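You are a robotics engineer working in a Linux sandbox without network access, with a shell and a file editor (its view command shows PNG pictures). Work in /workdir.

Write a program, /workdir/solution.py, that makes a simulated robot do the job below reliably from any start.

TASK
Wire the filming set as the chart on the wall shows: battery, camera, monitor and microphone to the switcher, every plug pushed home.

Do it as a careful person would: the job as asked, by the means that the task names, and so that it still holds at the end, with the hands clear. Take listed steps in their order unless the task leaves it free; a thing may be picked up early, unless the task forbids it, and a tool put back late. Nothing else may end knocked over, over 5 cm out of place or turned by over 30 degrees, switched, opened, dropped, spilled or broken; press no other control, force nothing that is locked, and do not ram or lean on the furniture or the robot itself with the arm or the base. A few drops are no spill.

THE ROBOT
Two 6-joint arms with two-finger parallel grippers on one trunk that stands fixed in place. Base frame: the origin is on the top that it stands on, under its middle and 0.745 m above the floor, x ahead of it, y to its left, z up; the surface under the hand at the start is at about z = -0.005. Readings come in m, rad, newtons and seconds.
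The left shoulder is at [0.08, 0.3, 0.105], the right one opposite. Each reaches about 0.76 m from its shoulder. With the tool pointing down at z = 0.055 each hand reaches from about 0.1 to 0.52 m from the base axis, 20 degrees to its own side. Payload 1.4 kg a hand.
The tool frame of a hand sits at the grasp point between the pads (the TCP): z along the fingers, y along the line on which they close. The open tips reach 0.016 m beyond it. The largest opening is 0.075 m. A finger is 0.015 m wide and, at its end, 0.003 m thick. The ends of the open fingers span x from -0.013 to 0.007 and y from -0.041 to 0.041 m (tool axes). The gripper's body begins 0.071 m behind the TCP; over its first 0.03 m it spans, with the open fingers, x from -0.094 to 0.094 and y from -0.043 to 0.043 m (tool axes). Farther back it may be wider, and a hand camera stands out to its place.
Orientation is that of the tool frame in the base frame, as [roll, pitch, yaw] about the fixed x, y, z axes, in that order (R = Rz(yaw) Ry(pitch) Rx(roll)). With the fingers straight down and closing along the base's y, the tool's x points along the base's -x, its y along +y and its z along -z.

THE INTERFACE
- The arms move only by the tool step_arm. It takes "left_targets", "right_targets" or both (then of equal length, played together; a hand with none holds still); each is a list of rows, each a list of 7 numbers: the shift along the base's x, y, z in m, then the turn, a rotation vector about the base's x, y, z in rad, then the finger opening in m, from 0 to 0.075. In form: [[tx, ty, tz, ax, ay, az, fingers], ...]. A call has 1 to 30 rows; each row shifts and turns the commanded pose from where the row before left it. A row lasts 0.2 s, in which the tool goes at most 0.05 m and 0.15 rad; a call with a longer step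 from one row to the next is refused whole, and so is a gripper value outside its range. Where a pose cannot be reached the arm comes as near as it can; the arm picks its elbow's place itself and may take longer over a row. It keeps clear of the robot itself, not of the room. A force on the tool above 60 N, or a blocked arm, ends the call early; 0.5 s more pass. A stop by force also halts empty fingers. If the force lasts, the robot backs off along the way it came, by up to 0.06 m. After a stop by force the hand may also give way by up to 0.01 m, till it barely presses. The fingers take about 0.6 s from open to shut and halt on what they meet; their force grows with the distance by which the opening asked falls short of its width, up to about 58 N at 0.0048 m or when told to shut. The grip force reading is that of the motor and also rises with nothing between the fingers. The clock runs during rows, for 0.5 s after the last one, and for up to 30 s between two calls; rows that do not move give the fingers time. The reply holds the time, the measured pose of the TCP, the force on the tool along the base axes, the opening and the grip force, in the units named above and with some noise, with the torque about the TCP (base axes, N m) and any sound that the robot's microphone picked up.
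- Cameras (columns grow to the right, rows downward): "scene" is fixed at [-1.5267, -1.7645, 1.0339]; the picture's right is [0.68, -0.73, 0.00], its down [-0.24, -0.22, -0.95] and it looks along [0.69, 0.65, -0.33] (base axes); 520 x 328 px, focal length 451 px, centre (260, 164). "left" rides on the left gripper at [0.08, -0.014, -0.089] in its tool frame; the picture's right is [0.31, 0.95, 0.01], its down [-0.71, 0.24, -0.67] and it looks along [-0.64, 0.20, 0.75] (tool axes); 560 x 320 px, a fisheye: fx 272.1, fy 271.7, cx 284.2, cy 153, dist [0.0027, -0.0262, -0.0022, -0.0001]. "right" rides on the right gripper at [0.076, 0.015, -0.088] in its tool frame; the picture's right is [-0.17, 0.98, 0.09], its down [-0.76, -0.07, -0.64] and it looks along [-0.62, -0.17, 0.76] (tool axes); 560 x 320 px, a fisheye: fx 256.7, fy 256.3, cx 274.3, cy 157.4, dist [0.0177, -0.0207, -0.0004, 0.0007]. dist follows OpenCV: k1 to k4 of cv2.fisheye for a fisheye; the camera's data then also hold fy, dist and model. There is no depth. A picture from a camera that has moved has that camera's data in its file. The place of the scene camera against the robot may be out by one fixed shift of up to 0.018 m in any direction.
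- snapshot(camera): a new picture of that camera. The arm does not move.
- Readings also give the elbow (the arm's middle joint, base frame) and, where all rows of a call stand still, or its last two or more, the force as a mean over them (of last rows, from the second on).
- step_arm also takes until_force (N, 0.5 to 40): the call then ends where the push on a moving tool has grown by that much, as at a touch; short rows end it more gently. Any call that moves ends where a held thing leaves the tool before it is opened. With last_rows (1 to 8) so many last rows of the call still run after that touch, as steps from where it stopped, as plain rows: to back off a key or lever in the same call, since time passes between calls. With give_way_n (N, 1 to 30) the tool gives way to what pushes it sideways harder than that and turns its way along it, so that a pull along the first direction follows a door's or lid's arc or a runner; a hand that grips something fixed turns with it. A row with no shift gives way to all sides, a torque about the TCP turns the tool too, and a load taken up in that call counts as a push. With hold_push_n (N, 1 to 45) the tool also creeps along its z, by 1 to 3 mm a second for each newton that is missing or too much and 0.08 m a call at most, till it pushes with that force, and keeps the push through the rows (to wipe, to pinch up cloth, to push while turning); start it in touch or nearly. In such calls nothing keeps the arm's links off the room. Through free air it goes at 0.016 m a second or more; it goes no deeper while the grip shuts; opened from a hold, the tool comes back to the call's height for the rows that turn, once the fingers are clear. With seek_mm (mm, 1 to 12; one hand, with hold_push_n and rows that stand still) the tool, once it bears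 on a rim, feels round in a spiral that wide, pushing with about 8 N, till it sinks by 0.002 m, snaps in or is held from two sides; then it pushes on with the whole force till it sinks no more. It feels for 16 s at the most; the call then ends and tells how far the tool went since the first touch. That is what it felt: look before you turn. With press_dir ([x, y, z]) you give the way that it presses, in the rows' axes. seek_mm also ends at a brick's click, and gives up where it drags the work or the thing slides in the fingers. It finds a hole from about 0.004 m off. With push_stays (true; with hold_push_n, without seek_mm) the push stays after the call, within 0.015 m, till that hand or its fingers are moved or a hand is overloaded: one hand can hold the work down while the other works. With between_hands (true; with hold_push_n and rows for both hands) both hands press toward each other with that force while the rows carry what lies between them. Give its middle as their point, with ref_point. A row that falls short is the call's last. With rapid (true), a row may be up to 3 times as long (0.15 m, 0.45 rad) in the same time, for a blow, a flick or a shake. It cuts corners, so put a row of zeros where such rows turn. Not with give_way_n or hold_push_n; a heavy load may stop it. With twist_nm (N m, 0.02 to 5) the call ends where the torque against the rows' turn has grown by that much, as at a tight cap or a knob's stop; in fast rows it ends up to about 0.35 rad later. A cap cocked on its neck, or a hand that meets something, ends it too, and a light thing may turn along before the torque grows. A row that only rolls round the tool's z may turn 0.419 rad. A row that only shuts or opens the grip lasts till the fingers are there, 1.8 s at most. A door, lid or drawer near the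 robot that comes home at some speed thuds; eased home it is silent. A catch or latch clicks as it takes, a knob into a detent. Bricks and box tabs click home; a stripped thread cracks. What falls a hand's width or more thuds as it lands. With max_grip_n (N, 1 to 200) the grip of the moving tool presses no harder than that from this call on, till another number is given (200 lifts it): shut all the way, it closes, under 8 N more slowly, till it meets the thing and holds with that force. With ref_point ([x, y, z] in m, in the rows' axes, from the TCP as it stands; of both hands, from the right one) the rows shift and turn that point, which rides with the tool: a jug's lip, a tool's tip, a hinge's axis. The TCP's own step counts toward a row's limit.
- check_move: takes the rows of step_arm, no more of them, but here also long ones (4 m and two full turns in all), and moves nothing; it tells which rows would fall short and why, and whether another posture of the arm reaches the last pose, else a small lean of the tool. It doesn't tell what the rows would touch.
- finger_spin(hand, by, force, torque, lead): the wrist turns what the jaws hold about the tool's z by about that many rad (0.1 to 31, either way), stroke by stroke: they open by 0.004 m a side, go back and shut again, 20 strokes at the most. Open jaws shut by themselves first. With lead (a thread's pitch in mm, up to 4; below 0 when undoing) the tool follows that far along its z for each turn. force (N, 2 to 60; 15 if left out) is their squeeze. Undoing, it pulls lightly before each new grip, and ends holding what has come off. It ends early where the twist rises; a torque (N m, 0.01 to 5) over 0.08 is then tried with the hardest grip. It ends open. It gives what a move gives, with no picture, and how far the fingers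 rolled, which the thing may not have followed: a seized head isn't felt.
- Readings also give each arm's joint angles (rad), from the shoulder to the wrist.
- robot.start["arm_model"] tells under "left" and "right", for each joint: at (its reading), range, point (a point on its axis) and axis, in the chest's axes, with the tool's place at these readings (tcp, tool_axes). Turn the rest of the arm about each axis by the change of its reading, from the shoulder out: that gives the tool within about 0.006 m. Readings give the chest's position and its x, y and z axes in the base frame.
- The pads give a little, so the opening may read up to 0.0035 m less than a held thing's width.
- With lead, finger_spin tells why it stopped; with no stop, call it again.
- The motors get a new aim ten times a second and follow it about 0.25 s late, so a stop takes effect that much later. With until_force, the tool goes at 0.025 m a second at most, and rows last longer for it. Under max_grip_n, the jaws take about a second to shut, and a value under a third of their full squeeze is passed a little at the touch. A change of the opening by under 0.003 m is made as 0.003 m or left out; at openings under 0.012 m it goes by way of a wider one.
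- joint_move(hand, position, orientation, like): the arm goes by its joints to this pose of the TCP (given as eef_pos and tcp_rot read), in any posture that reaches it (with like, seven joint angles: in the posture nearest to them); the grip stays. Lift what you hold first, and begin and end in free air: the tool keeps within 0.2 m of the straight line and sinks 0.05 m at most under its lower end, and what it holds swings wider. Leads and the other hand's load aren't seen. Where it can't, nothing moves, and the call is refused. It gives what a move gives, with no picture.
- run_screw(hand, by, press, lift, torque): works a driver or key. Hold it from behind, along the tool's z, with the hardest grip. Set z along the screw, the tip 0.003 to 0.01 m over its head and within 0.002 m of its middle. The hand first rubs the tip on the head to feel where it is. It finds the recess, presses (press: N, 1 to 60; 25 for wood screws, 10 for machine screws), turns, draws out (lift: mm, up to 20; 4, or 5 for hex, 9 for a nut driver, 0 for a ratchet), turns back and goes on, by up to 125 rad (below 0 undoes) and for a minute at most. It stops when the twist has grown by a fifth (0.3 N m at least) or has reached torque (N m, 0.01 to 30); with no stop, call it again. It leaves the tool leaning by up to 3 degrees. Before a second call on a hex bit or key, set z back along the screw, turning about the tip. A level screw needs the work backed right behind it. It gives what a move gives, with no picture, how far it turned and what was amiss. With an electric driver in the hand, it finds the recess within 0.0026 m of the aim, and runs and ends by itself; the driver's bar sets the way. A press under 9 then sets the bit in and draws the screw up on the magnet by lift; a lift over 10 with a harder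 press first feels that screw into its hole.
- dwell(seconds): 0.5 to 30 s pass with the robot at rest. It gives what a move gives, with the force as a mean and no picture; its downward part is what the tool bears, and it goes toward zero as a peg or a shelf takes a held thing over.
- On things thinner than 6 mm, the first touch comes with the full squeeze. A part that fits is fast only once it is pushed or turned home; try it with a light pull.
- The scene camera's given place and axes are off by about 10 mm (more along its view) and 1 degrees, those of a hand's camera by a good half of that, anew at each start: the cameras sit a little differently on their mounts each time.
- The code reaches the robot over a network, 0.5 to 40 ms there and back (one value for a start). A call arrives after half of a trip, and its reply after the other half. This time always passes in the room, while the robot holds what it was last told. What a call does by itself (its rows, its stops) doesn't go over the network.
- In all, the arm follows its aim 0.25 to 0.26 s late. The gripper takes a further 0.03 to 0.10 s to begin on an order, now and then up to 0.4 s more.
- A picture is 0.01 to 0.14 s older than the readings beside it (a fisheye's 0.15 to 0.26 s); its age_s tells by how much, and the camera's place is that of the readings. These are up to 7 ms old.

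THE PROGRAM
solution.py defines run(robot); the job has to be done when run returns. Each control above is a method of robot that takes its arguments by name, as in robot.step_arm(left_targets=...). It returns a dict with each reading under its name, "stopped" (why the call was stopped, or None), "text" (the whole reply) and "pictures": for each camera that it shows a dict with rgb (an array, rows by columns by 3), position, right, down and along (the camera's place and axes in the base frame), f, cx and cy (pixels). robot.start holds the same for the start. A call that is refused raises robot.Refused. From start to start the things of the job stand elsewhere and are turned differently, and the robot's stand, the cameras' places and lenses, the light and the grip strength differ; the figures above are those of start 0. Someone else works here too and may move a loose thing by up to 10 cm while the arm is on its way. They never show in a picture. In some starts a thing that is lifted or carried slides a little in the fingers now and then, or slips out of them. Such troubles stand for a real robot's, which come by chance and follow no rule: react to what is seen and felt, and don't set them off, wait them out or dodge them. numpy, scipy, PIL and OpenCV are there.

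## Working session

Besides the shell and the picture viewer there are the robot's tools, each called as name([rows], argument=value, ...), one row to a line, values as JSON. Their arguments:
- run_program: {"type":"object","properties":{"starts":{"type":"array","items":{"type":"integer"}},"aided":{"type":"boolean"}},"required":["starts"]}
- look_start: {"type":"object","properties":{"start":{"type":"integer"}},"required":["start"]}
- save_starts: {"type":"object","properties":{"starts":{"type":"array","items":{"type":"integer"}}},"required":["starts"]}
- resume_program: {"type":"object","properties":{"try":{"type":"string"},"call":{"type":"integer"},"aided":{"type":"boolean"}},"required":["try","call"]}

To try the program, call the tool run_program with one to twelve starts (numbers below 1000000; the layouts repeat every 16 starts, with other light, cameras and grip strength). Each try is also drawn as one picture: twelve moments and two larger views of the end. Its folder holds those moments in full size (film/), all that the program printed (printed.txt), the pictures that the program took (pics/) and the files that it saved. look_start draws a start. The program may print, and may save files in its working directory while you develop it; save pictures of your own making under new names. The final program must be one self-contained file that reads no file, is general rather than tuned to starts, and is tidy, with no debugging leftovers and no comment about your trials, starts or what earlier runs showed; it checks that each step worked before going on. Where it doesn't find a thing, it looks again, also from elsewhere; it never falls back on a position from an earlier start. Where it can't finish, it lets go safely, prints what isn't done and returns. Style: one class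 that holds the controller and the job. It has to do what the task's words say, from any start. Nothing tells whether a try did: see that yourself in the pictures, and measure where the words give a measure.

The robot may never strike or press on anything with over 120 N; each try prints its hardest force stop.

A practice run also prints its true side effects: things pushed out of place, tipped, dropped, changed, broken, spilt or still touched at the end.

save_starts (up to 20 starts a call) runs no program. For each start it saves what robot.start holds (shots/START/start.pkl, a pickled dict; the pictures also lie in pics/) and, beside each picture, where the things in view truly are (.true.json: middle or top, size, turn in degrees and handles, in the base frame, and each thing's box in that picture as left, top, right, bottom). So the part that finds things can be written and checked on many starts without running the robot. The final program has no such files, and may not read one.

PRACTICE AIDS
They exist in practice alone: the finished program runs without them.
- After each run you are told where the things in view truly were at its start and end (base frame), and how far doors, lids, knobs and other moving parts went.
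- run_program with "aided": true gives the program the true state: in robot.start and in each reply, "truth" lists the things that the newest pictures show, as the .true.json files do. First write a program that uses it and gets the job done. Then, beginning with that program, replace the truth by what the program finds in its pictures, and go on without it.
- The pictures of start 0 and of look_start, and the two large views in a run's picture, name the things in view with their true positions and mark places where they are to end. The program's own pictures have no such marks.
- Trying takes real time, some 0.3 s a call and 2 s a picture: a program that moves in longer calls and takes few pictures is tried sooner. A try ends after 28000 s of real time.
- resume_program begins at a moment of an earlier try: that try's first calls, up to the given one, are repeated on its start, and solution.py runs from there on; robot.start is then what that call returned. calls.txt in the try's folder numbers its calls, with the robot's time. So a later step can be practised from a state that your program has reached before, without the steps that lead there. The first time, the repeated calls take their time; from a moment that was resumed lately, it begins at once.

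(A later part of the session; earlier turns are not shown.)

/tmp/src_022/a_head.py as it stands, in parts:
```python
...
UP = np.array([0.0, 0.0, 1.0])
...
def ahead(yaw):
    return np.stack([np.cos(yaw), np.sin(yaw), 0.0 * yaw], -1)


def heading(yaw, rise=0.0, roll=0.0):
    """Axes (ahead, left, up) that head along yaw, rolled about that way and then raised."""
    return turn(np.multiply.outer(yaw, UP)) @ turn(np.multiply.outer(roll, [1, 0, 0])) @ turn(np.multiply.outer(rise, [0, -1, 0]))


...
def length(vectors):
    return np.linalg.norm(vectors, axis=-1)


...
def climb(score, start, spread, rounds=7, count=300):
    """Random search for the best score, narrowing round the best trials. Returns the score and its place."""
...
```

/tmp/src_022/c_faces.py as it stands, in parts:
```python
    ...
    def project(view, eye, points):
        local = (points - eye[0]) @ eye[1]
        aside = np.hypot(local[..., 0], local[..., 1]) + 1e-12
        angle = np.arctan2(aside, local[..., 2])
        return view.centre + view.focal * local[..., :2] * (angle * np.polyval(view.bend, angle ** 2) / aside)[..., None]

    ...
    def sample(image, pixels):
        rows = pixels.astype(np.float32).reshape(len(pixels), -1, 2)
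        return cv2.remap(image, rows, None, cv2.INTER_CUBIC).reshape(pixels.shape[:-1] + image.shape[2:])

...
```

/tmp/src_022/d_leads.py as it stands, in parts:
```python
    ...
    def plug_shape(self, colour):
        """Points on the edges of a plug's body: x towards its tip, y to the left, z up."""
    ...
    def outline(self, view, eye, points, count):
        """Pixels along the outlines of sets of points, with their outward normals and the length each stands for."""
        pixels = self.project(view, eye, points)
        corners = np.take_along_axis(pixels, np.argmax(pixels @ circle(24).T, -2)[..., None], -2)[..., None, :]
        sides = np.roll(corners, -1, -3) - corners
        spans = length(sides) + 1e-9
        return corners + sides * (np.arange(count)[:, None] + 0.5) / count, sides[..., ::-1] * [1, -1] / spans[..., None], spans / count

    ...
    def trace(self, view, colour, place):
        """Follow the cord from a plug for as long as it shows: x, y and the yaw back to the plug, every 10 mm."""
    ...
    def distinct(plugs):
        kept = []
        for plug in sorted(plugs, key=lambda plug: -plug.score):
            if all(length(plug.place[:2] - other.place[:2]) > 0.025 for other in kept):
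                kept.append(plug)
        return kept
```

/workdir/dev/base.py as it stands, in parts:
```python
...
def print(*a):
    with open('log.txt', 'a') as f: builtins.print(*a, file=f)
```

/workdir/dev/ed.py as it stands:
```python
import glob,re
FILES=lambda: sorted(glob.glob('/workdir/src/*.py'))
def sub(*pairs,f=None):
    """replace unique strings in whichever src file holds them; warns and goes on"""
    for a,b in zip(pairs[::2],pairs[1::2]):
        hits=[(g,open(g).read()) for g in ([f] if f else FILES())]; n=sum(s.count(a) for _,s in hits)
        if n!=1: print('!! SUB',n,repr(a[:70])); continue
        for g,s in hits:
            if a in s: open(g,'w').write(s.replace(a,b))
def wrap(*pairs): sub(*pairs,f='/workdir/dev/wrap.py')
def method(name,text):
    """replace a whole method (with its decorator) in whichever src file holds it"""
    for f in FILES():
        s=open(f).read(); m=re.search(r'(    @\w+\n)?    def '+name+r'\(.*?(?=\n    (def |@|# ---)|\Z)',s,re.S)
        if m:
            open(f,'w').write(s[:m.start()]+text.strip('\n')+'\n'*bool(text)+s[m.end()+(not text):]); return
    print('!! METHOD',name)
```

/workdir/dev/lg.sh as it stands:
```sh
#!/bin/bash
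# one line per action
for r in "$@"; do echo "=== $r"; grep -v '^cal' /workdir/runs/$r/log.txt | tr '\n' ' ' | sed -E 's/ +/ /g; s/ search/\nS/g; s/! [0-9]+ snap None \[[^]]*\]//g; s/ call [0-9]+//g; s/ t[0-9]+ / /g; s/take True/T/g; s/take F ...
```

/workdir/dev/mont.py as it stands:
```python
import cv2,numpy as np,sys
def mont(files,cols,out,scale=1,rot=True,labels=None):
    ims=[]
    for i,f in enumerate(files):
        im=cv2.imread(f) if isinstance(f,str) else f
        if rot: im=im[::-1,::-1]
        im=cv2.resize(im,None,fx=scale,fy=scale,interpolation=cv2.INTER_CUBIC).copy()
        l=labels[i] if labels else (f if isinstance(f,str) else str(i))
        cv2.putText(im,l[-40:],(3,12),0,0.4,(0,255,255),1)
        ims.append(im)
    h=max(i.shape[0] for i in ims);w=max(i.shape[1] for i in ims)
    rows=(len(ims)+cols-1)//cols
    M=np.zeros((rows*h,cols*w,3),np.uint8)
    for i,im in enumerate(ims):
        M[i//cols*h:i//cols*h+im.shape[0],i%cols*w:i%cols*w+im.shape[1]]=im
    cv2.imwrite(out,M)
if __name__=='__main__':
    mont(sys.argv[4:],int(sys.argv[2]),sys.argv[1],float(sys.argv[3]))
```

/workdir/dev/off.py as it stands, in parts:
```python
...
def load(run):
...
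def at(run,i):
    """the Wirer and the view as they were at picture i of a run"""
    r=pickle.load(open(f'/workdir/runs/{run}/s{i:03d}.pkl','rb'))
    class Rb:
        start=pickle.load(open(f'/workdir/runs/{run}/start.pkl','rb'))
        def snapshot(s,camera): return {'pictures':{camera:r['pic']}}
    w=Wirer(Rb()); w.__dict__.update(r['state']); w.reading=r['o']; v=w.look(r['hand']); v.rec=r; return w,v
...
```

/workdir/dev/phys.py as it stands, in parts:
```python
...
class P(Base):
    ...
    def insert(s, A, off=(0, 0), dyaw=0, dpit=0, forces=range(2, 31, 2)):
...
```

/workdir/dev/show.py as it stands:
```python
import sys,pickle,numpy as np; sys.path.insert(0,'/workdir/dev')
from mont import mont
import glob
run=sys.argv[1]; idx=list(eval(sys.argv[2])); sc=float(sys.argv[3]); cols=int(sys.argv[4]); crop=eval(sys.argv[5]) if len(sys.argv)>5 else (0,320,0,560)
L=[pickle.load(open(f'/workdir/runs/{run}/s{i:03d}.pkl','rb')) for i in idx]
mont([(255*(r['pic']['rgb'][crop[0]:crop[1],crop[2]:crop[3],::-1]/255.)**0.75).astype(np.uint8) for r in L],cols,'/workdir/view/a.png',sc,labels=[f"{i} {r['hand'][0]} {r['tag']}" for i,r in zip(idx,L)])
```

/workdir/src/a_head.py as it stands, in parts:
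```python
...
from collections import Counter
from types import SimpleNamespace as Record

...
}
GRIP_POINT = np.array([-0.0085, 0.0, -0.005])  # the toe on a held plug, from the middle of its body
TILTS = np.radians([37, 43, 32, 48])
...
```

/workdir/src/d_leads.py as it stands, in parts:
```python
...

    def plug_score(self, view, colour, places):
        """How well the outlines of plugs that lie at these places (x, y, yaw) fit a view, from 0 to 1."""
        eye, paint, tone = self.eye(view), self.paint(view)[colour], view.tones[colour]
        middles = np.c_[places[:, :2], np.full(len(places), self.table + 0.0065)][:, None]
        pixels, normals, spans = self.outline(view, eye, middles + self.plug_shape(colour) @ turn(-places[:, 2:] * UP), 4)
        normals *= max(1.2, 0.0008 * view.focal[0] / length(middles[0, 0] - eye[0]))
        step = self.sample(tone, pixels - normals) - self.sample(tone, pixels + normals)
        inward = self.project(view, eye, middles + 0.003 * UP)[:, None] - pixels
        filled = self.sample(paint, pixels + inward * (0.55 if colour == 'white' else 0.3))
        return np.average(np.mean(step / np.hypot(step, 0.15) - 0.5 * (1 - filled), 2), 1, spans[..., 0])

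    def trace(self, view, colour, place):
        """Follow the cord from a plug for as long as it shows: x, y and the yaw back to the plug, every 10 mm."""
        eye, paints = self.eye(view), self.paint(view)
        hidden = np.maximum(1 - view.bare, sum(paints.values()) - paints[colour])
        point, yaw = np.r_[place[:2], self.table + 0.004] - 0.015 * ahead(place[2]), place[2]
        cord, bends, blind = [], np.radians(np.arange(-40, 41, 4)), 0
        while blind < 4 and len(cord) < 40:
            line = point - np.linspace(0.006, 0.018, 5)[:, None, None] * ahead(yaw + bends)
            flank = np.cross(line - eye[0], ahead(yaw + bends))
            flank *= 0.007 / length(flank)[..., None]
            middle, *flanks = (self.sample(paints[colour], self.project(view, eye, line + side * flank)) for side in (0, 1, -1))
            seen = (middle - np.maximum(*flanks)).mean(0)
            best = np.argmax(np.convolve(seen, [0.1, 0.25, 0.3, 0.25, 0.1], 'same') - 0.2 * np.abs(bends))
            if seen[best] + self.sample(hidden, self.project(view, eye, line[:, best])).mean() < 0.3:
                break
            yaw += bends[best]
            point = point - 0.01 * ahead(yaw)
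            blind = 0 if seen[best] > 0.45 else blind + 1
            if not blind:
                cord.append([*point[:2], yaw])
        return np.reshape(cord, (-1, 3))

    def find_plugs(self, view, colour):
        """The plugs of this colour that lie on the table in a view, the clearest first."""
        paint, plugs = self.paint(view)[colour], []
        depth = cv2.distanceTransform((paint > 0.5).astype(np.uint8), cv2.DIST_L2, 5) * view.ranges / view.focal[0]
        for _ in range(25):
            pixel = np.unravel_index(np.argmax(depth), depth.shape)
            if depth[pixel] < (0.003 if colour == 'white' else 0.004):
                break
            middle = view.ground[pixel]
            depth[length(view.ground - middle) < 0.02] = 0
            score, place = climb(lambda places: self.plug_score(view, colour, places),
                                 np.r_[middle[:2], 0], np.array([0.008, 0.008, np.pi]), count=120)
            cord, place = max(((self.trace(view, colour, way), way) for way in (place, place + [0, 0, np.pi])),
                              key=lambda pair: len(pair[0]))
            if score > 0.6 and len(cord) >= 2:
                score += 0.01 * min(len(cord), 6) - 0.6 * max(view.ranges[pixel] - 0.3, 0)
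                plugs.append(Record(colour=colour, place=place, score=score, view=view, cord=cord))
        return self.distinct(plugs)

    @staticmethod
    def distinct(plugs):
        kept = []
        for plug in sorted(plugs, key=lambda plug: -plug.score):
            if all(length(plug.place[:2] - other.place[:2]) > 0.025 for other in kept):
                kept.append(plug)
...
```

```bash
cd /workdir; ls dev runs/022_start0 | grep -v '^s[0-9]*.pkl' | tr '\n' ' '; cat dev/t23.py dev/t24.py dev/t15.py
```

```text
dev: base.py body_gear.py e1.py e10.py e11.py e12.py e2.py e3.py e4.py e5.py e6.py e7.py e8.py e9.py ed.py faces.py feas.py geo.py lay.py layouts.pkl lg.sh m_003.pkl m_004_start12.pkl m_004_start6.pkl mk.sh mont.py off.py phys.py res.py show.py t1.py t10.py t11.py t12.py t13.py t14.py t15.py t16.py t17.py t18.py t19.py t2.py t20.py t21.py t22.py t23.py t24.py t3.py t4.py t5.py t6.py t7.py t8.py t9.py tr.py wrap.py wrap0.py  runs/022_start0: calls.txt film film.png log.txt moves.pkl pics printed.txt push.txt solution.py start.pkl # gauge vs truth
import sys; sys.path.insert(0,'/workdir/dev')
from off import *
np.set_printoptions(precision=1)
S=[]
for run in sorted(sum((glob.glob('/workdir/runs/'+p+'*') for p in sys.argv[1].split(',')),[])):
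    run=run.split('/')[-1]; last=None
    for i,f in enumerate(sorted(glob.glob(f'/workdir/runs/{run}/s[0-9]*.pkl'))):
        r=pickle.load(open(f,'rb'))
        if r['tag']!='line_up': last=None; continue
        w,v=at(run,i); T=[t for t in r['truth'] if t['name']==w.held.colour+' plug']; toe,R=w.pose(v.hand)
        if T and last: S.append((run,i,w,[last,v],min(T,key=lambda t:length(np.array(t['centre'])-toe))))
        last=None if last else v
for P in eval(sys.argv[2]):
    E=[]
    for run,i,w,V,t in S:
        w.held.seat=np.zeros(6); q=w.gauge(V,*[P][:P is not None]); toe,R=w.pose(V[1].hand); m,a=w.in_hand(w.held.seat); a=R@a; yaw=np.arctan2(a[1,0],a[0,0])
        E.append([*((toe+R@m-t['centre'])@heading(yaw)*1e3),np.degrees(np.arcsin(a[2,0]))-(t['tilt']-90),q*100])
    E=np.array(E); print(P,len(E),'mean',E.mean(0),'sd',E.std(0),'minq %.0f'%E[:,4].min(),[(S[j][0][1:3]+S[j][0][8:],S[j][1],S[j][2].held.colour[0],round(E[j,3])) for j in np.argsort(-abs(E[:,3]))[:4]])
# overlay of the gauge: t24.py "[(run,i),..]" [refit]
import sys; sys.path.insert(0,'/workdir/dev')
from off import *
from mont import mont
I=[];L=[]
for run,i in eval(sys.argv[1]):
    w,v=at(run,i); w.held.seat=np.zeros(6); q=w.gauge([v]); m,a=w.in_hand(w.held.seat); e=w.eye_on_hand(v.hand); S=w.plug_shape(w.held.colour); c=w.project(v,e,m).astype(int); Z=3
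    im=cv2.resize(np.uint8(255*(v.rgb[c[1]-60:c[1]+60,c[0]-55:c[0]+55,::-1]/255)**.75),None,fx=Z,fy=Z,interpolation=cv2.INTER_CUBIC)
    for P in (S,S[S[:,0]<0]):
        for p in w.outline(v,e,m+P@a.T,2)[0].reshape(-1,2): cv2.circle(im,tuple(np.int32((p-c+[55.5,60.5])*Z)),1,(0,255,0),-1)
    I.append(im); L.append('%s %d %.2f %.0f'%(run[9:],i,q,np.degrees(w.held.seat[4])))
mont(I,5,'/workdir/view/a.png',1,labels=L)
import sys; sys.path.insert(0,'/workdir/dev')
from off import *
from mont import mont
I=[];L=[]
for run,i,c in eval(sys.argv[1]):
    w,v=at(run,i); P=w.find_plugs(v,c); im=(255*(v.rgb[...,::-1]/255)**0.75); im=im*(0.35+0.65*v.bare[...,None]); im=im.astype(np.uint8).copy()
    cs,_=cv2.findContours(np.uint8(v.paints[c]>0.5),cv2.RETR_LIST,cv2.CHAIN_APPROX_NONE); cv2.drawContours(im,cs,-1,(255,0,255),1)
    for p in P:
        pts=np.r_[p.place[:2],w.table+.0065]+w.plug_shape(c)@turn(-p.place[2]*UP); cv2.polylines(im,[cv2.convexHull(w.project(v,w.eye(v),pts).round().astype(np.int32))],True,(0,255,0),1)
    I.append(im); L.append(f'{run[-2:]} {i} {c} '+' '.join('%.2f'%p.score for p in P))
mont(I,2,'/workdir/view/a.png',float(sys.argv[2]) if len(sys.argv)>2 else 1,labels=L)
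```

```bash
cd /workdir; dev/lg.sh 022_start2 022_start10 022_start11 022_start15 | cut -c1-150
```

```text
=== 022_start2

S #27 .. DO STAND battery [-152 393]<-18> [-131 335]<0> shut[10.9] ~ battery [438 360 -16] [459 321 1]
S #33 .. DO STAND microphone [-188 -345]<-9> [-131 -354]<0> shut[32.1] ~ microphone [422 -374 -7] [472 -371 1]
S #37 .. right red [235 -114] <-52> <0 37> monitor c6.3 T [-1.0 -0.8 4.7] shut[18.9] <9 37>[37]  #38 q0.75 sight1[0.3 -1.9 -1.3] sight1[0.4 -1.3 0.7] 
S #41 r[179 115]<93>0.99 right red [196 43] <117> <0 32> cord to [243 0]<93> c4.0 T [-1.1 0.4 4.5] shut[2.4] <0 32>[14] -
S #45 r[243 50]<69>1.01 right red [243 50] <69> <0 37> OUT c0.6 T [0.4 0.7 3.6] shut[18.9] <0 37>[37]  #46 q0.72 sight1[0.5 -0.2 0.2] #47 q0.71[1.3 -0
S #51 .. left blue [300 287] <106> <-180 32> to [210 210]<114> c7.0 T [-2.6 -0.7 1.3] shut[18.5] <-180 32>[37] -
S #58 .. right blue [212 208] <126> <0 48> camera c4.8 T [-1.1 -0.9 1.9] shut[18.5] <0 48>[37] #59 q0.65 sight1[-0.4 0.4 -0.6] #60 q0.64[-3.3 -0.6 1.0
S #63 b[314 -154]<-109>0.94 left blue [314 -154] <-109> <0 37> IN 2 c1.2 ~ camera [470 210 5] [480 213 0] T [-1.2 -1.0 -0.2] shut[18.5] <0 37>[37]  #6
S #72 .. left white [245 226] <124> <-180 3> cord to [283 299]<62> c8.1 T [0.8 -0.9 2.8] shut[2.7] <-180 3>[23] -
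S #79 .. left white [302 334] <74> <0 43> battery c3.4 T [-2.5 0.5 1.7] shut[11.2] <0 43>[31]  #80 q0.60 sight1[1.6 -1.3 0.4] sight1[-0.7 1.0 -0.6] #8
S #92 w[362 -32]<-73>0.83 left white [320 39] <-57> <0 32> cord to [263 90]<-83> c4.2 T [-0.7 0.2 0.7] shut[2.0] <0 32>[23] -
S #95 w[292 2]<-57>1.01 left white [292 2] <-57> <0 37> 12 V c0.6 T [-0.9 0.2 1.5] shut[11.6] <0 37>[31]  #96 q0.66 sight1[-0.7 -1.6 -1.2] #97 q0.67[-
S #104 y[161 -333]<-93>1.01 y[155 106]<105>1.01 right yellow [176 -219] <-101> <-180 3> cord to [246 -305]<-66> c10.6 T [-1.2 -0.6 5.3] shut[3.2] <-18
S #106 y[265 -412]<-77>0.98 y[152 22]<112>0.94 right yellow [265 -412] <-77> <0 37> microphone c5.6 T [0.9 -0.2 1.9] shut[11.6] <0 37>[31]  #107 q0.69
S #111 y[162 -49]<107>1.02 right yellow [162 -49] <107> <0 37> MIC c0.8 T [-1.3 1.0 5.2] shut[11.2] <0 37>[31]  #112 q0.69 sight1[0.3 -0.1 -0.4] #113 
=== 022_start10

S #27 .. DO STAND battery [-162 372]<21> [-133 334]<0> shut[11.0] ~ battery [449 377 19] [466 316 -3]
S #33 .. DO STAND microphone [-143 -348]<-36> [-133 -364]<0> shut[32.8] ~ microphone [416 -408 -40] [427 -389 -4]
S #37 .. left blue [302 319] <64> <0 43> camera c4.1 T [0.5 0.3 2.1] shut[18.8] <0 43>[38]  #38 q0.59 sight1[1.5 -0.9 0.3] sight1[-0.2 -1.1 0.4] #39 q
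S #41 b[305 -140]<-71>0.96 left blue [305 -140] <-71> <0 37> IN 2 c0.7 T [0.3 -1.0 -0.3] shut[18.8] <0 37>[38]  #42 q0.61 sight1[0.8 0.1 -0.8] #43 q0.
S #48 .. right red [210 -221] <-80> <-180 3> to [270 -360]<-76> c7.2 T [-0.7 -0.2 2.0] shut[19.1] <-180 3>[38] -
S #53 .. right red [269 -357] <-77> <0 37> monitor c4.8 T [0.6 0.7 1.0] shut[18.8] <0 37>[38]  #54 q0.69 sight1[-0.2 0.2 -0.7] sight1[0.2 1.0 0.5] #55
S #57 r[216 110]<69>0.99 left red [206 77] <77> <-180 32> cord to [213 -5]<96> c3.6 F [0.1 0.3 3.4] shut[1.2] -
S #60 r[217 112]<71>0.98 right red [208 79] <79> <0 32> cord to [292 56]<77> c4.3 T [-0.5 0.1 -0.2] shut[2.3] <0 32>[23] -
S #64 r[314 93]<48>1.00 left red [314 93] <48> <0 37> OUT c0.6 T [-0.2 1.6 2.6] shut[19.1] <0 37>[38]  #65 q0.55 sight1[-0.8 -1.9 0.3] #66 q0.53[-3.7 
S #71 .. right yellow [185 -94] <-98> <-180 3> to [240 -390]<-82> c9.3 T [-0.1 -0.3 2.1] shut[11.9] <-180 3>[31] -
S #76 .. left white [369 144] <80> <0 43> battery c4.8 T [0.9 1.3 1.5] shut[12.2] <-17 43>[31]  #77 q0.58 sight1[1.7 0.3 0.4] sight1[-0.1 -1.0 0.6] #7
S #83 w[268 -40]<-79>0.99 right white [268 -40] <-79> <-180 3> to [240 30]<-90> c2.5 T [2.3 1.2 5.3] shut[11.9] <-180 3>[31] -
S #85 w[239 37]<-92>0.95 left white [239 37] <-92> <0 37> 12 V c0.6 T [-0.8 -0.5 2.8] shut[12.2] <0 37>[31]  #86 q0.62 sight1[0.3 -0.3 -0.3] #87 q0.64
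S #92 y[180 39]<106>1.02 y[242 -391]<-89>0.99 right yellow [242 -391] <-89> <0 37> microphone c5.1 T [-1.0 -0.8 1.4] shut[11.9] <0 37>[31]  #93 q0.66 
S #97 y[174 -44]<104>1.01 right yellow [174 -44] <104> <0 37> MIC c0.7 T [-0.3 0.3 1.1] shut[12.2] <0 37>[31]  #98 q0.68 sight1[0.3 0.1 -0.4] #99 q0.6
=== 022_start11

S #27 .. DO STAND microphone [-172 -378]<14> [-134 -363]<0> shut[32.5] ~ microphone [375 -408 5] [407 -413 -9]
S #31 .. right blue [297 -313] <-69> <0 37> monitor c3.4 T [0.5 -0.4 -0.3] shut[18.9] <0 37>[38]  #32 q0.69 sight1[0.2 2.1 -0.9] sight1[0.5 -0.6 0.6] 
S #36 b[378 87]<68>0.96 right blue [378 87] <68> <0 37> OUT c0.9 T [-1.3 1.8 -2.8] shut[18.9] <0 37>[29]  #37 q0.68 sight1[0.4 0.1 0.0] #38 q0.67[-0.8
S #43 .. left red [300 276] <101> <-180 32> to [270 270]<83> c6.1 T [-0.6 -0.6 3.0] shut[18.9] <-180 32>[38] -
S #50 .. left red [272 273] <86> <0 43> camera c5.4 T [0.5 0.9 4.7] shut[19.2] <-17 43>[38]  #51 q0.71 sight1[-0.4 -0.3 0.2] #52 q0.70[3.0 -0.5 -0.6]<
S #54 r[339 -147]<-62>0.96 left red [339 -147] <-62> <0 37> IN 2 c0.7 T [0.2 0.4 1.2] shut[18.9] <0 37>[38]  #55 q0.69 sight1[0.4 0.3 -0.3] #56 q0.71[
S #63 .. left white [312 177] <66> <0 43> battery c6.2 T [0.6 1.7 3.8] shut[12.3] <-9 43>[22]  #64 q0.63 sight1[2.1 -3.9 -0.7] sight1[-0.7 2.2 0.4] #6
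S #67 w[244 -10]<-111>0.93 left white [244 -10] <-111> <0 37> 12 V c5.5 ~ battery [511 313 -6] [538 312 -8] T [-0.9 -1.4 7.2] shut[12.3] <0 37>[31]  #
S #71 y[207 270]<118>0.97 y[208 -110]<-138>0.96 right yellow [208 -110] <-138> <-180 3> to [300 -330]<-64> c9.4 T [-0.7 0.8 1.9] shut[12.3] <-180 3>[2
S #73 y[222 107]<100>1.00 y[300 -328]<-63>0.90 right yellow [300 -328] <-63> <0 37> microphone c4.6 T [-1.2 -0.5 -0.8] shut[12.3] <0 37>[31]  #74 q0.6
S #77 y[214 -30]<83>0.95 right yellow [214 -30] <83> <0 37> MIC c0.7 T [-0.5 0.6 1.7] shut[12.3] <0 37>[31] ~ microphone [407 -413 -9] [429 -416 -9]  
=== 022_start15

S #24 .. DO STAND battery [-211 272]<68> [-136 340]<0> shut[11.2] ~ battery [373 344 69] [474 354 1]
S #26 .. DO STAND microphone [-139 -377]<-14> [-136 -362]<0> shut[33.3] ~ microphone [484 -379 -15] [470 -350 -1]
S #30 .. left blue [379 157] <62> <0 43> camera c3.2 T [-1.7 1.0 0.8] shut[19.5] <-9 43>[38]  #31 q0.48 sight1[-0.5 0.2 0.3] #32 q0.47[0.9 0.4 0.9]<-1
S #35 b[338 -79]<-67>0.96 left blue [338 -79] <-67> <0 37> IN 2 c0.6 T [-1.5 -0.0 -0.3] shut[19.2] <0 37>[38]  #36 q0.50 sight1[-0.2 -0.1 0.2] #37 q0.
S #40 .. left white [269 231] <66> <0 43> battery c5.8 T [1.2 1.0 2.1] shut[12.5] <0 43>[23]  #41 q0.53 sight1[1.6 -2.4 1.0] sight1[-0.2 -0.2 0.2] #42
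S #44 w[269 -5]<-75>1.01 left white [269 -5] <-75> <0 37> 12 V c0.9 T [-1.0 0.8 1.0] shut[12.2] <0 37>[23]  #45 q0.54 sight1[-0.4 0.2 -0.1] #46 q0.58[
S #49 .. right yellow [224 -215] <-39> <0 37> microphone c6.2 T [-0.4 -0.2 3.8] shut[12.5] <0 37>[32]  #50 q0.71 sight1[0.2 -0.4 -0.4] #51 q0.70[-1.6 
S #54 y[164 -19]<108>1.02 right yellow [164 -19] <108> <0 37> MIC c0.8 T [0.4 -1.0 3.9] shut[12.2] <0 37>[32]  #55 q0.60 sight1[0.2 0.0 -0.2] #56 q0.6
S #61 r[252 -95]<-79>1.02 r[218 349]<90>0.99 left red [252 -95] <-79> <0 32> to [360 -180]<-27> c8.2 T [-0.0 -1.0 1.0] shut[19.2] <0 32>[38] -
S #63 r[218 213]<95>0.99 r[363 -198]<-33>0.96 right red [363 -198] <-33> <0 37> monitor c4.5 T [-0.4 -1.0 1.6] shut[19.8] <0 37>[38] ! 375 stopped in 
S #70 r[224 151]<93>1.00 right red [224 151] <93> <0 37> OUT c0.8 T [-0.8 0.9 1.2] shut[19.5] <0 37>[29]  #71 q0.57 sight1[0.5 -0.2 -0.3] #72 q0.55[1.
```

View /workdir/runs/022_start0/film.png

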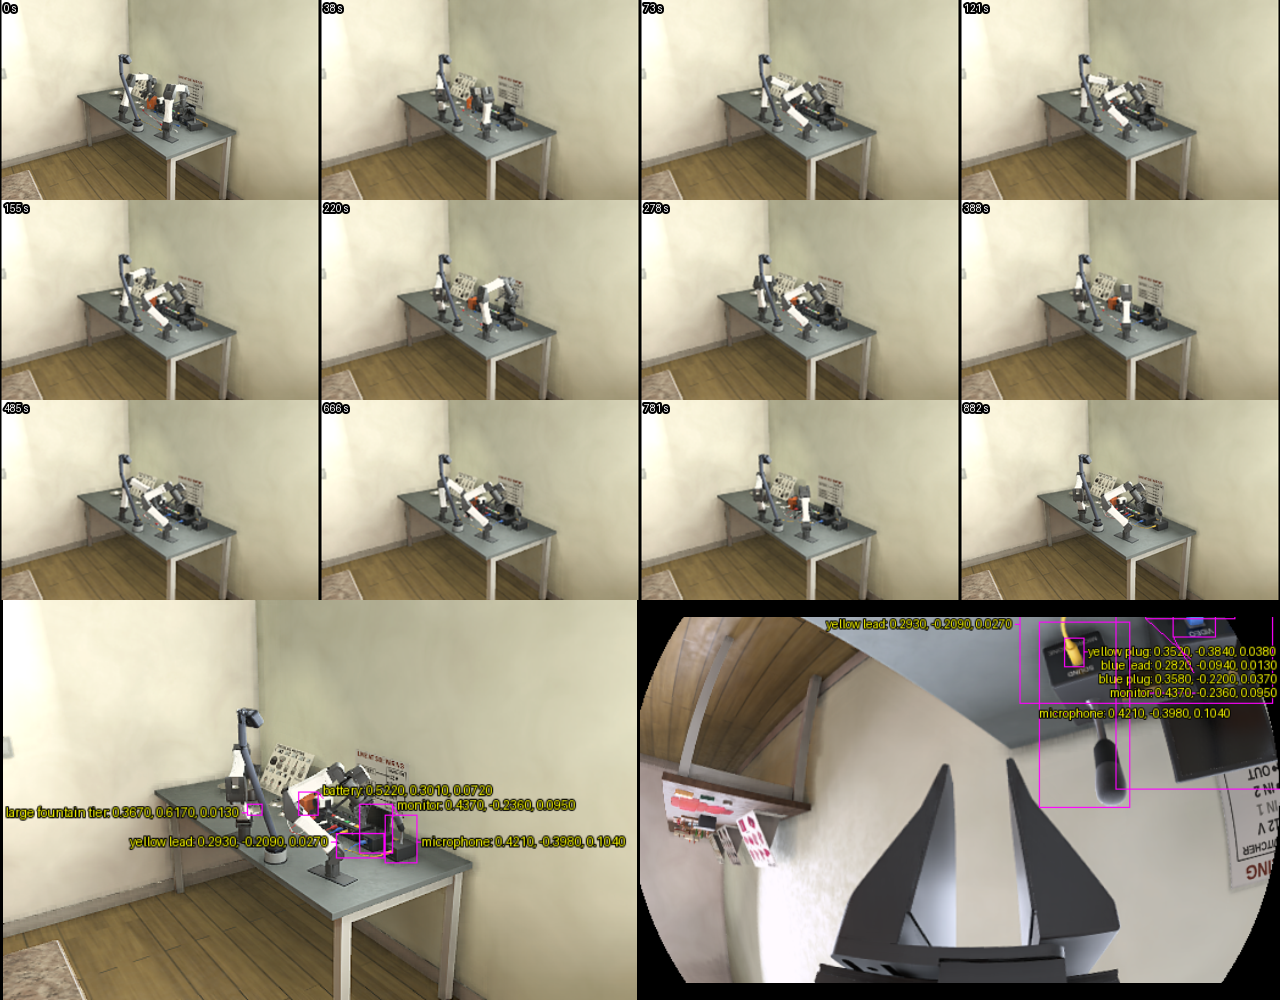

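```bash
cd /workdir; python dev/show.py 022_start8 "[54,55,56,59,60,66]" 1 2
```

```text
(no output)
```

View /workdir/view/a.png

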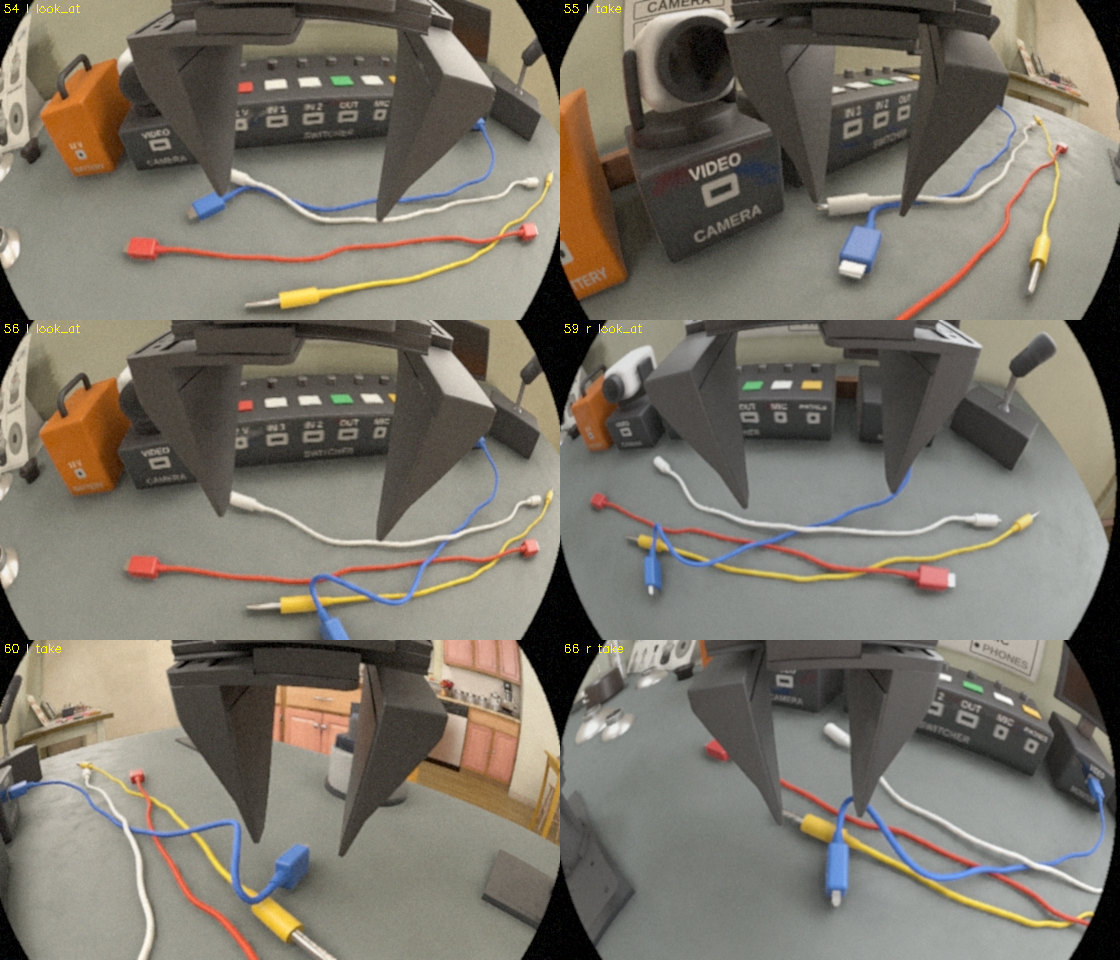

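```bash
cd /workdir; export OMP_NUM_THREADS=1; python dev/t15.py "[('022_start3',i,'blue') for i in (47,48,97,98,103,120,136,147)]" 1; python - <<'E'
import glob,json,numpy as np
for n in range(16):
    T={}
    for f in glob.glob(f'/workdir/shots/{n}/pics/*.true.json'):
        j=json.load(open(f)); j=j if isinstance(j,list) else j.get('things',j)
        for t in j: T[(t['name'],tuple(t['centre']))]=t
    k=[max(t['size'])/.254 for (a,_),t in T.items() if a=='switcher']
    o=[]
    for c in ('white','red','blue','yellow'):
        P=[np.array(p) for a,p in T if a==c+' plug']
        if len(P)==2: o.append('%s %.3f'%(c[0],np.linalg.norm(P[0]-P[1])))
    print(n,np.round(k,3),o)
E
```

```text
0 [] ['w 0.442', 'r 0.442', 'b 0.437', 'y 0.461']
1 [] ['w 0.431', 'r 0.400', 'b 0.438', 'y 0.460']
2 [] ['w 0.418', 'r 0.422', 'b 0.424', 'y 0.457']
3 [] ['w 0.436', 'r 0.442', 'b 0.441', 'y 0.455']
4 [] ['r 0.439', 'b 0.406', 'y 0.426']
5 [1.008] ['w 0.438', 'r 0.432', 'b 0.427', 'y 0.456']
6 [] ['w 0.425', 'r 0.416', 'b 0.430', 'y 0.450']
7 [] ['w 0.434', 'r 0.373', 'b 0.418']
8 [] ['w 0.435', 'r 0.418', 'b 0.429', 'y 0.456']
9 [] ['w 0.441', 'r 0.388', 'b 0.441', 'y 0.447']
10 [] ['w 0.439', 'r 0.366', 'b 0.440', 'y 0.455']
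11 [] ['w 0.443', 'r 0.439', 'b 0.423']
12 [] ['w 0.431', 'r 0.428', 'b 0.409', 'y 0.453']
13 [] ['w 0.437', 'r 0.443', 'b 0.411', 'y 0.465']
14 [] ['w 0.440', 'r 0.441', 'b 0.443']
15 [] ['w 0.417', 'r 0.443', 'b 0.428']
```

View /workdir/view/a.png

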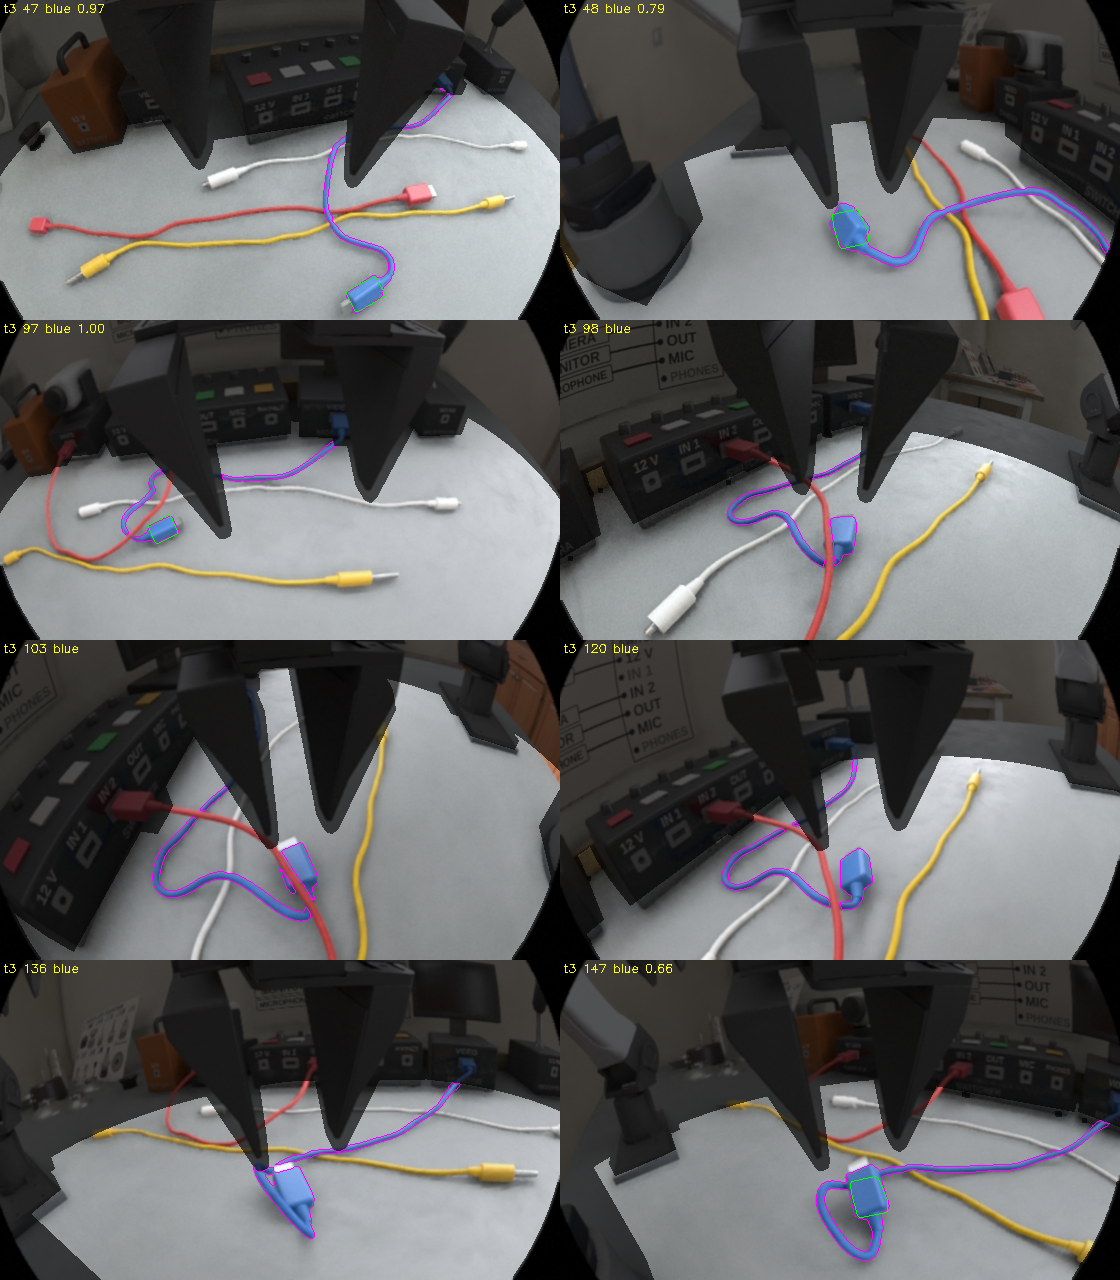

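```bash
cd /workdir; python dev/show.py 022_start3 "[49,50,148,149]" 1.6 2 "(80,300,100,460)"; python - <<'E'
import pickle
for i in (47,48,49,147,148):
    r=pickle.load(open(f'/workdir/runs/022_start3/s{i:03d}.pkl','rb')); print(i,r['o']['right_opening'],[{k:v for k,v in t.items() if k not in('name','box')} for t in r['truth'] if t['name']=='blue plug'][-1:])
E
```

```text
47 0.0745 [{'centre': [0.418, -0.168, 0.033], 'size': [0.02, 0.012, 0.05], 'yaw': -93.0, 'tilt': 91, 'foot_top_z': [0.026, 0.039]}]
48 0.0286 [{'centre': [0.418, -0.168, 0.033], 'size': [0.02, 0.012, 0.05], 'yaw': -93.0, 'tilt': 91, 'foot_top_z': [0.026, 0.039]}]
49 0.0177 [{'centre': [0.418, -0.168, 0.033], 'size': [0.02, 0.012, 0.05], 'yaw': -93.0, 'tilt': 91, 'foot_top_z': [0.026, 0.039]}]
147 0.0377 [{'centre': [0.418, -0.168, 0.032], 'size': [0.02, 0.012, 0.05], 'yaw': -93.0, 'tilt': 91, 'foot_top_z': [0.025, 0.039]}]
148 0.0179 [{'centre': [0.418, -0.168, 0.032], 'size': [0.02, 0.012, 0.05], 'yaw': -93.0, 'tilt': 91, 'foot_top_z': [0.026, 0.039]}]
```

View /workdir/view/a.png

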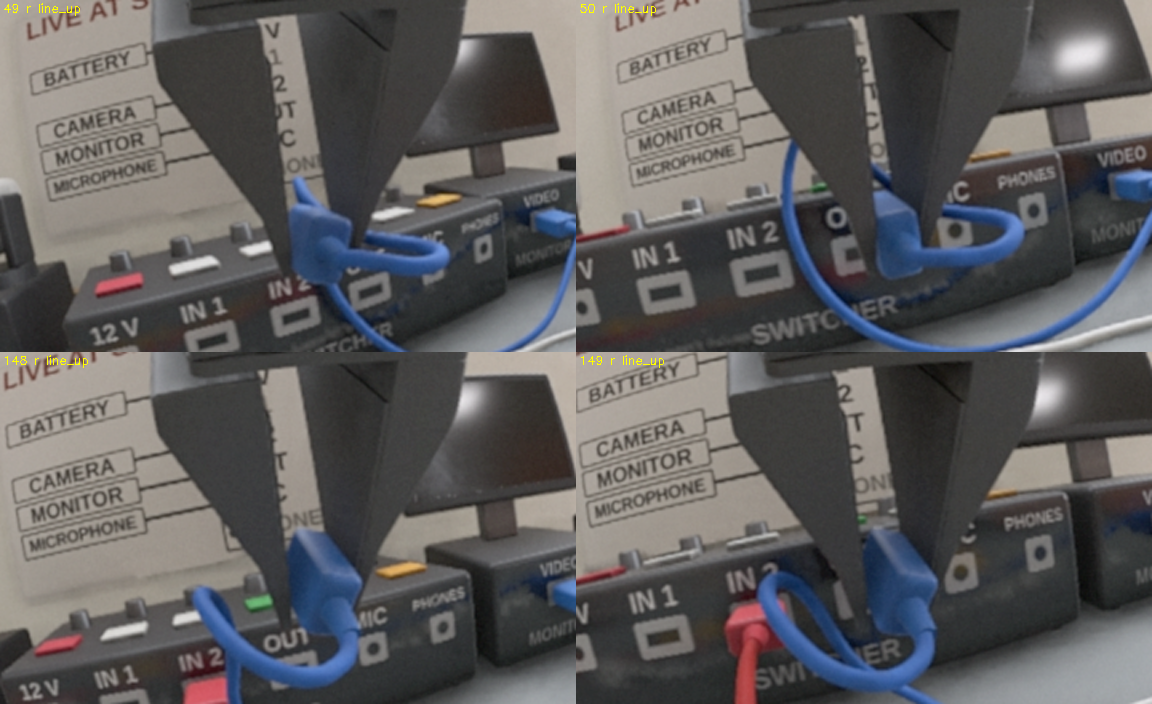

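```bash
cd /workdir; cp -r src keep/src022; cat > /tmp/e.py <<'E'
import sys; sys.path.insert(0,'/workdir/dev')
from ed import *
method('plug_score','''
    def lying(self, view, colour, poses):
        """Middles and edge points of plugs that show over a spot (x, y) with some yaw, rise, roll and gap to the table."""
        points = self.plug_shape(colour) @ np.swapaxes(heading(*poses[:, 2:5].T), 1, 2)
        eye, heights = self.eye(view)[0], self.table + np.abs(poses[:, 5:]) - points[..., 2:].min(1)
        sights = np.c_[poses[:, :2], np.full(len(poses), self.table + 0.0065)] - eye
        middles = (eye + sights * (heights - eye[2]) / sights[:, 2:])[:, None]
        return middles, middles + points

    def plug_score(self, view, colour, poses):
        """How well the outlines of plugs in these poses fit a view, up to 1."""
        eye, paint, tone = self.eye(view), self.paint(view)[colour], view.tones[colour]
        middles, points = self.lying(view, colour, poses)
        pixels, normals, spans = self.outline(view, eye, points, 4)
        normals *= max(1.2, 0.0008 * view.focal[0] / length(middles[0, 0] - eye[0]))
        step = self.sample(tone, pixels - normals) - self.sample(tone, pixels + normals)
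        inward = self.project(view, eye, middles + 0.003 * UP)[:, None] - pixels
        filled = self.sample(paint, pixels + inward * (0.55 if colour == 'white' else 0.3))
        scores = np.average(np.mean(step / np.hypot(step, 0.15) - 0.5 * (1 - filled), 2), 1, spans[..., 0])
        return scores - np.abs(poses[:, 3:]) @ [0.05, 0.02, 2]
''')
method('find_plugs','''
    def find_plugs(self, view, colour):
        """The plugs of this colour that lie on the table in a view, the clearest first."""
        paint, plugs = self.paint(view)[colour], []
        depth = cv2.distanceTransform((paint > 0.5).astype(np.uint8), cv2.DIST_L2, 5) * view.ranges / view.focal[0]
        for _ in range(25):
            pixel = np.unravel_index(np.argmax(depth), depth.shape)
            if depth[pixel] < (0.003 if colour == 'white' else 0.004):
                break
            depth[length(view.ground - view.ground[pixel]) < 0.02] = 0
            fits = partial(self.plug_score, view, colour)
            score, pose = climb(fits, np.r_[view.ground[pixel][:2], 0, 0, 0, 0], FLAT_SPREAD, count=120)
            if 0.2 < score < 0.88 and colour != 'white':
                better, other = climb(fits, pose, ASKEW_SPREAD, rounds=16)
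                score, pose = (better - 0.05, other) if better - 0.05 > score else (score, pose)
            cord, yaw = max(((self.trace(view, colour, np.r_[pose[:2], yaw]), yaw) for yaw in (pose[2], pose[2] + np.pi)),
                            key=lambda pair: len(pair[0]))
            if score > 0.6 and len(cord) >= 2:
                score += 0.01 * min(len(cord), 6) - 0.6 * max(view.ranges[pixel] - 0.3, 0)
                middle = self.lying(view, colour, pose[None])[0][0, 0]
                plugs.append(Record(colour=colour, place=np.r_[middle[:2], yaw], score=score, view=view, cord=cord, pose=pose,
                                    askew=middle[2] > self.table + 0.0095))
        return self.distinct(plugs)
''')
sub('from types import','from functools import partial\nfrom types import',
"GRIP_POINT =","""FLAT_SPREAD = np.array([0.008, 0.008, np.pi, 0, 0, 0])  # x, y, yaw, rise, roll and gap to the table of a loose plug
ASKEW_SPREAD = np.array([0.004, 0.004, 0.8, 0.3, 1.6, 0.025])  # the same where its cord holds it up
GRIP_POINT =""",
"- 0.015 * ahead(place[2]), place[2]","- 0.02 * ahead(place[2]), place[2]",
"np.radians(np.arange(-40, 41, 4)), 0","np.radians(np.arange(-88, 89, 4)), 0",
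"- 0.2 * np.abs(bends))","- 0.2 * np.abs(bends) - 0.3 * (np.abs(bends) > 0.7))")
E
python /tmp/e.py; cat > dev/t25.py <<'E'
# hover views: found vs truth
import sys; sys.path.insert(0,'/workdir/dev')
from off import *
import os
if len(sys.argv)>2: exec(''.join(open(f).read() for f in sorted(glob.glob('/workdir/keep/%s/[a-y]_*.py'%sys.argv[2]))))
np.set_printoptions(precision=0); n=0; E=[]
for run in sorted(sum((glob.glob('/workdir/runs/'+p+'*') for p in sys.argv[1].split(',')),[])):
    run=run.split('/')[-1]
    for i,f in enumerate(sorted(glob.glob(f'/workdir/runs/{run}/s[0-9]*.pkl'))):
        r=pickle.load(open(f,'rb'))
        if r['tag']!='take': continue
        w,v=at(run,i); toe=w.pose(v.hand)[0]; T=[t for t in r['truth'] if t['name'].endswith(' plug')]
        if not T: continue
        t=min(T,key=lambda t:length(np.array(t['centre'])[:2]-toe[:2])); c=np.array(t['centre'])
        if length(c[:2]-toe[:2])>.045: continue
        col=t['name'].split()[0]; P=[p for p in w.find_plugs(v,col) if length(p.place[:2]-c[:2])<.04]; n+=1
        tag='%s#%d %s z%.0f r%.0f'%(run[1:3]+run[8:],i,col[0],(c[2]-w.table)*1e3,t['tilt']-90)
        if not P: print(tag,'MISS'); continue
        p=P[0]; dy=(np.degrees(p.place[2])-t['yaw']-90+180)%360-180
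        if col in('white','yellow'): dy=(dy+90)%180-90
        e=(np.r_[p.place[:2]-c[:2],0]@heading(p.place[2]))[:2]*1e3; po=getattr(p,'pose',np.zeros(6))
        if abs(dy)>7 or po[3:].any() or p.score<.8: print(tag,'%.2f'%p.score,e,'dyaw %.0f'%dy,np.degrees(po[3:5]),'%.0f'%abs(po[5]*1e3))
print(n)
E
export OMP_NUM_THREADS=1; python dev/t25.py 022 src022 > /tmp/o1 & python dev/t25.py 022 > /tmp/o2; wait; paste <(cut -c1-50 /tmp/o1) /tmp/o2 | expand -t 52
```

```text
22t0#93 w z12 r-8 0.87 [10. -3.] dyaw 7 [0. 0.] 0   22t0#93 w z12 r-8 0.87 [10. -3.] dyaw 7 [0. 0.] 0
22t11#67 w z9 r-2 0.77 [ 8. -2.] dyaw -2 [0. 0.] 0  22t11#67 w z9 r-2 0.77 [ 8. -2.] dyaw -2 [0. 0.] 0
22t2#45 r z8 r-2 0.98 [2. 2.] dyaw -8 [0. 0.] 0     22t2#45 r z8 r-2 0.98 [2. 2.] dyaw -8 [0. 0.] 0
22t3#46 b z3 r0 0.87 [1. 1.] dyaw 2 [16. -1.] 0     22t3#46 b z3 r0 0.87 [1. 1.] dyaw 2 [16. -1.] 0
22t3#48 b z8 r0 0.92 [0. 3.] dyaw 6 [  0. -72.] 4   22t3#48 b z8 r0 0.92 [0. 3.] dyaw 6 [  0. -72.] 4
22t3#57 b z14 r-27 0.96 [-1.  3.] dyaw 131 [ -0. -  22t3#57 b z14 r-27 0.96 [-1.  3.] dyaw 131 [ -0. -49.] 0
22t3#80 b z14 r-27 MISS                             22t3#80 b z14 r-27 MISS
22t3#98 b z5 r0 MISS                                22t3#98 b z5 r0 MISS
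22t3#103 b z5 r0 MISS                               22t3#103 b z5 r0 MISS
22t3#105 b z5 r0 MISS                               22t3#105 b z5 r0 MISS
22t3#120 b z7 r0 MISS                               22t3#120 b z7 r0 MISS
22t3#122 b z7 r0 MISS                               22t3#122 b z7 r0 MISS
22t3#125 b z7 r17 MISS                              22t3#125 b z7 r17 MISS
22t3#136 b z7 r17 0.77 [-12.   2.] dyaw -4 [0. 0.]  22t3#136 b z7 r17 0.77 [-12.   2.] dyaw -4 [0. 0.] 0
22t3#139 b z7 r17 MISS                              22t3#139 b z7 r17 MISS
22t3#147 b z13 r31 0.84 [4. 1.] dyaw -168 [ 8. -8.  22t3#147 b z13 r31 0.84 [4. 1.] dyaw -168 [ 8. -8.] 10
22t8#55 b z6 r0 0.86 [-3.  1.] dyaw 1 [15.  2.] 0   22t8#55 b z6 r0 0.86 [-3.  1.] dyaw 1 [15.  2.] 0
22t8#60 y z7 r0 MISS                                22t8#60 y z7 r0 MISS
22t8#61 b z13 r-8 0.88 [ 4. -1.] dyaw 60 [ -7. -82  22t8#61 b z13 r-8 0.88 [ 4. -1.] dyaw 60 [ -7. -82.] 4
22t8#66 b z13 r-9 0.92 [-5.  1.] dyaw 79 [ 0. 91.]  22t8#66 b z13 r-9 0.92 [-5.  1.] dyaw 79 [ 0. 91.] 0
22t8#77 b z13 r-9 MISS                              22t8#77 b z13 r-9 MISS
22t8#82 b z13 r-9 0.92 [-5.  1.] dyaw 82 [ -1. -80  22t8#82 b z13 r-9 0.92 [-5.  1.] dyaw 82 [ -1. -80.] 0
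22t8#88 b z10 r0 MISS                               22t8#88 b z10 r0 MISS
22t8#99 b z10 r0 0.74 [22. -6.] dyaw -166 [ -0. -6  22t8#99 b z10 r0 0.74 [22. -6.] dyaw -166 [ -0. -67.] 0
22t8#110 b z10 r0 0.87 [-2. -3.] dyaw 11 [ -0. -87  22t8#110 b z10 r0 0.87 [-2. -3.] dyaw 11 [ -0. -87.] 9
22t8#121 b z10 r0 MISS                              22t8#121 b z10 r0 MISS
22t8#159 b z11 r0 MISS                              22t8#159 b z11 r0 MISS
22t8#170 b z11 r0 0.85 [0. 1.] dyaw -2 [ 0. 83.] 7  22t8#170 b z11 r0 0.85 [0. 1.] dyaw -2 [ 0. 83.] 7
22t8#181 b z11 r0 0.92 [-6. -2.] dyaw -2 [ 0. 85.]  22t8#181 b z11 r0 0.92 [-6. -2.] dyaw -2 [ 0. 85.] 0
22t8#192 b z11 r0 0.87 [-3.  1.] dyaw -14 [-14.  8  22t8#192 b z11 r0 0.87 [-3.  1.] dyaw -14 [-14.  84.] 10
22t8#203 b z11 r0 0.88 [-4.  0.] dyaw 1 [ -3. -86.  22t8#203 b z11 r0 0.88 [-4.  0.] dyaw 1 [ -3. -86.] 4
22t8#214 b z11 r0 MISS                              22t8#214 b z11 r0 MISS
109                                                 109
```

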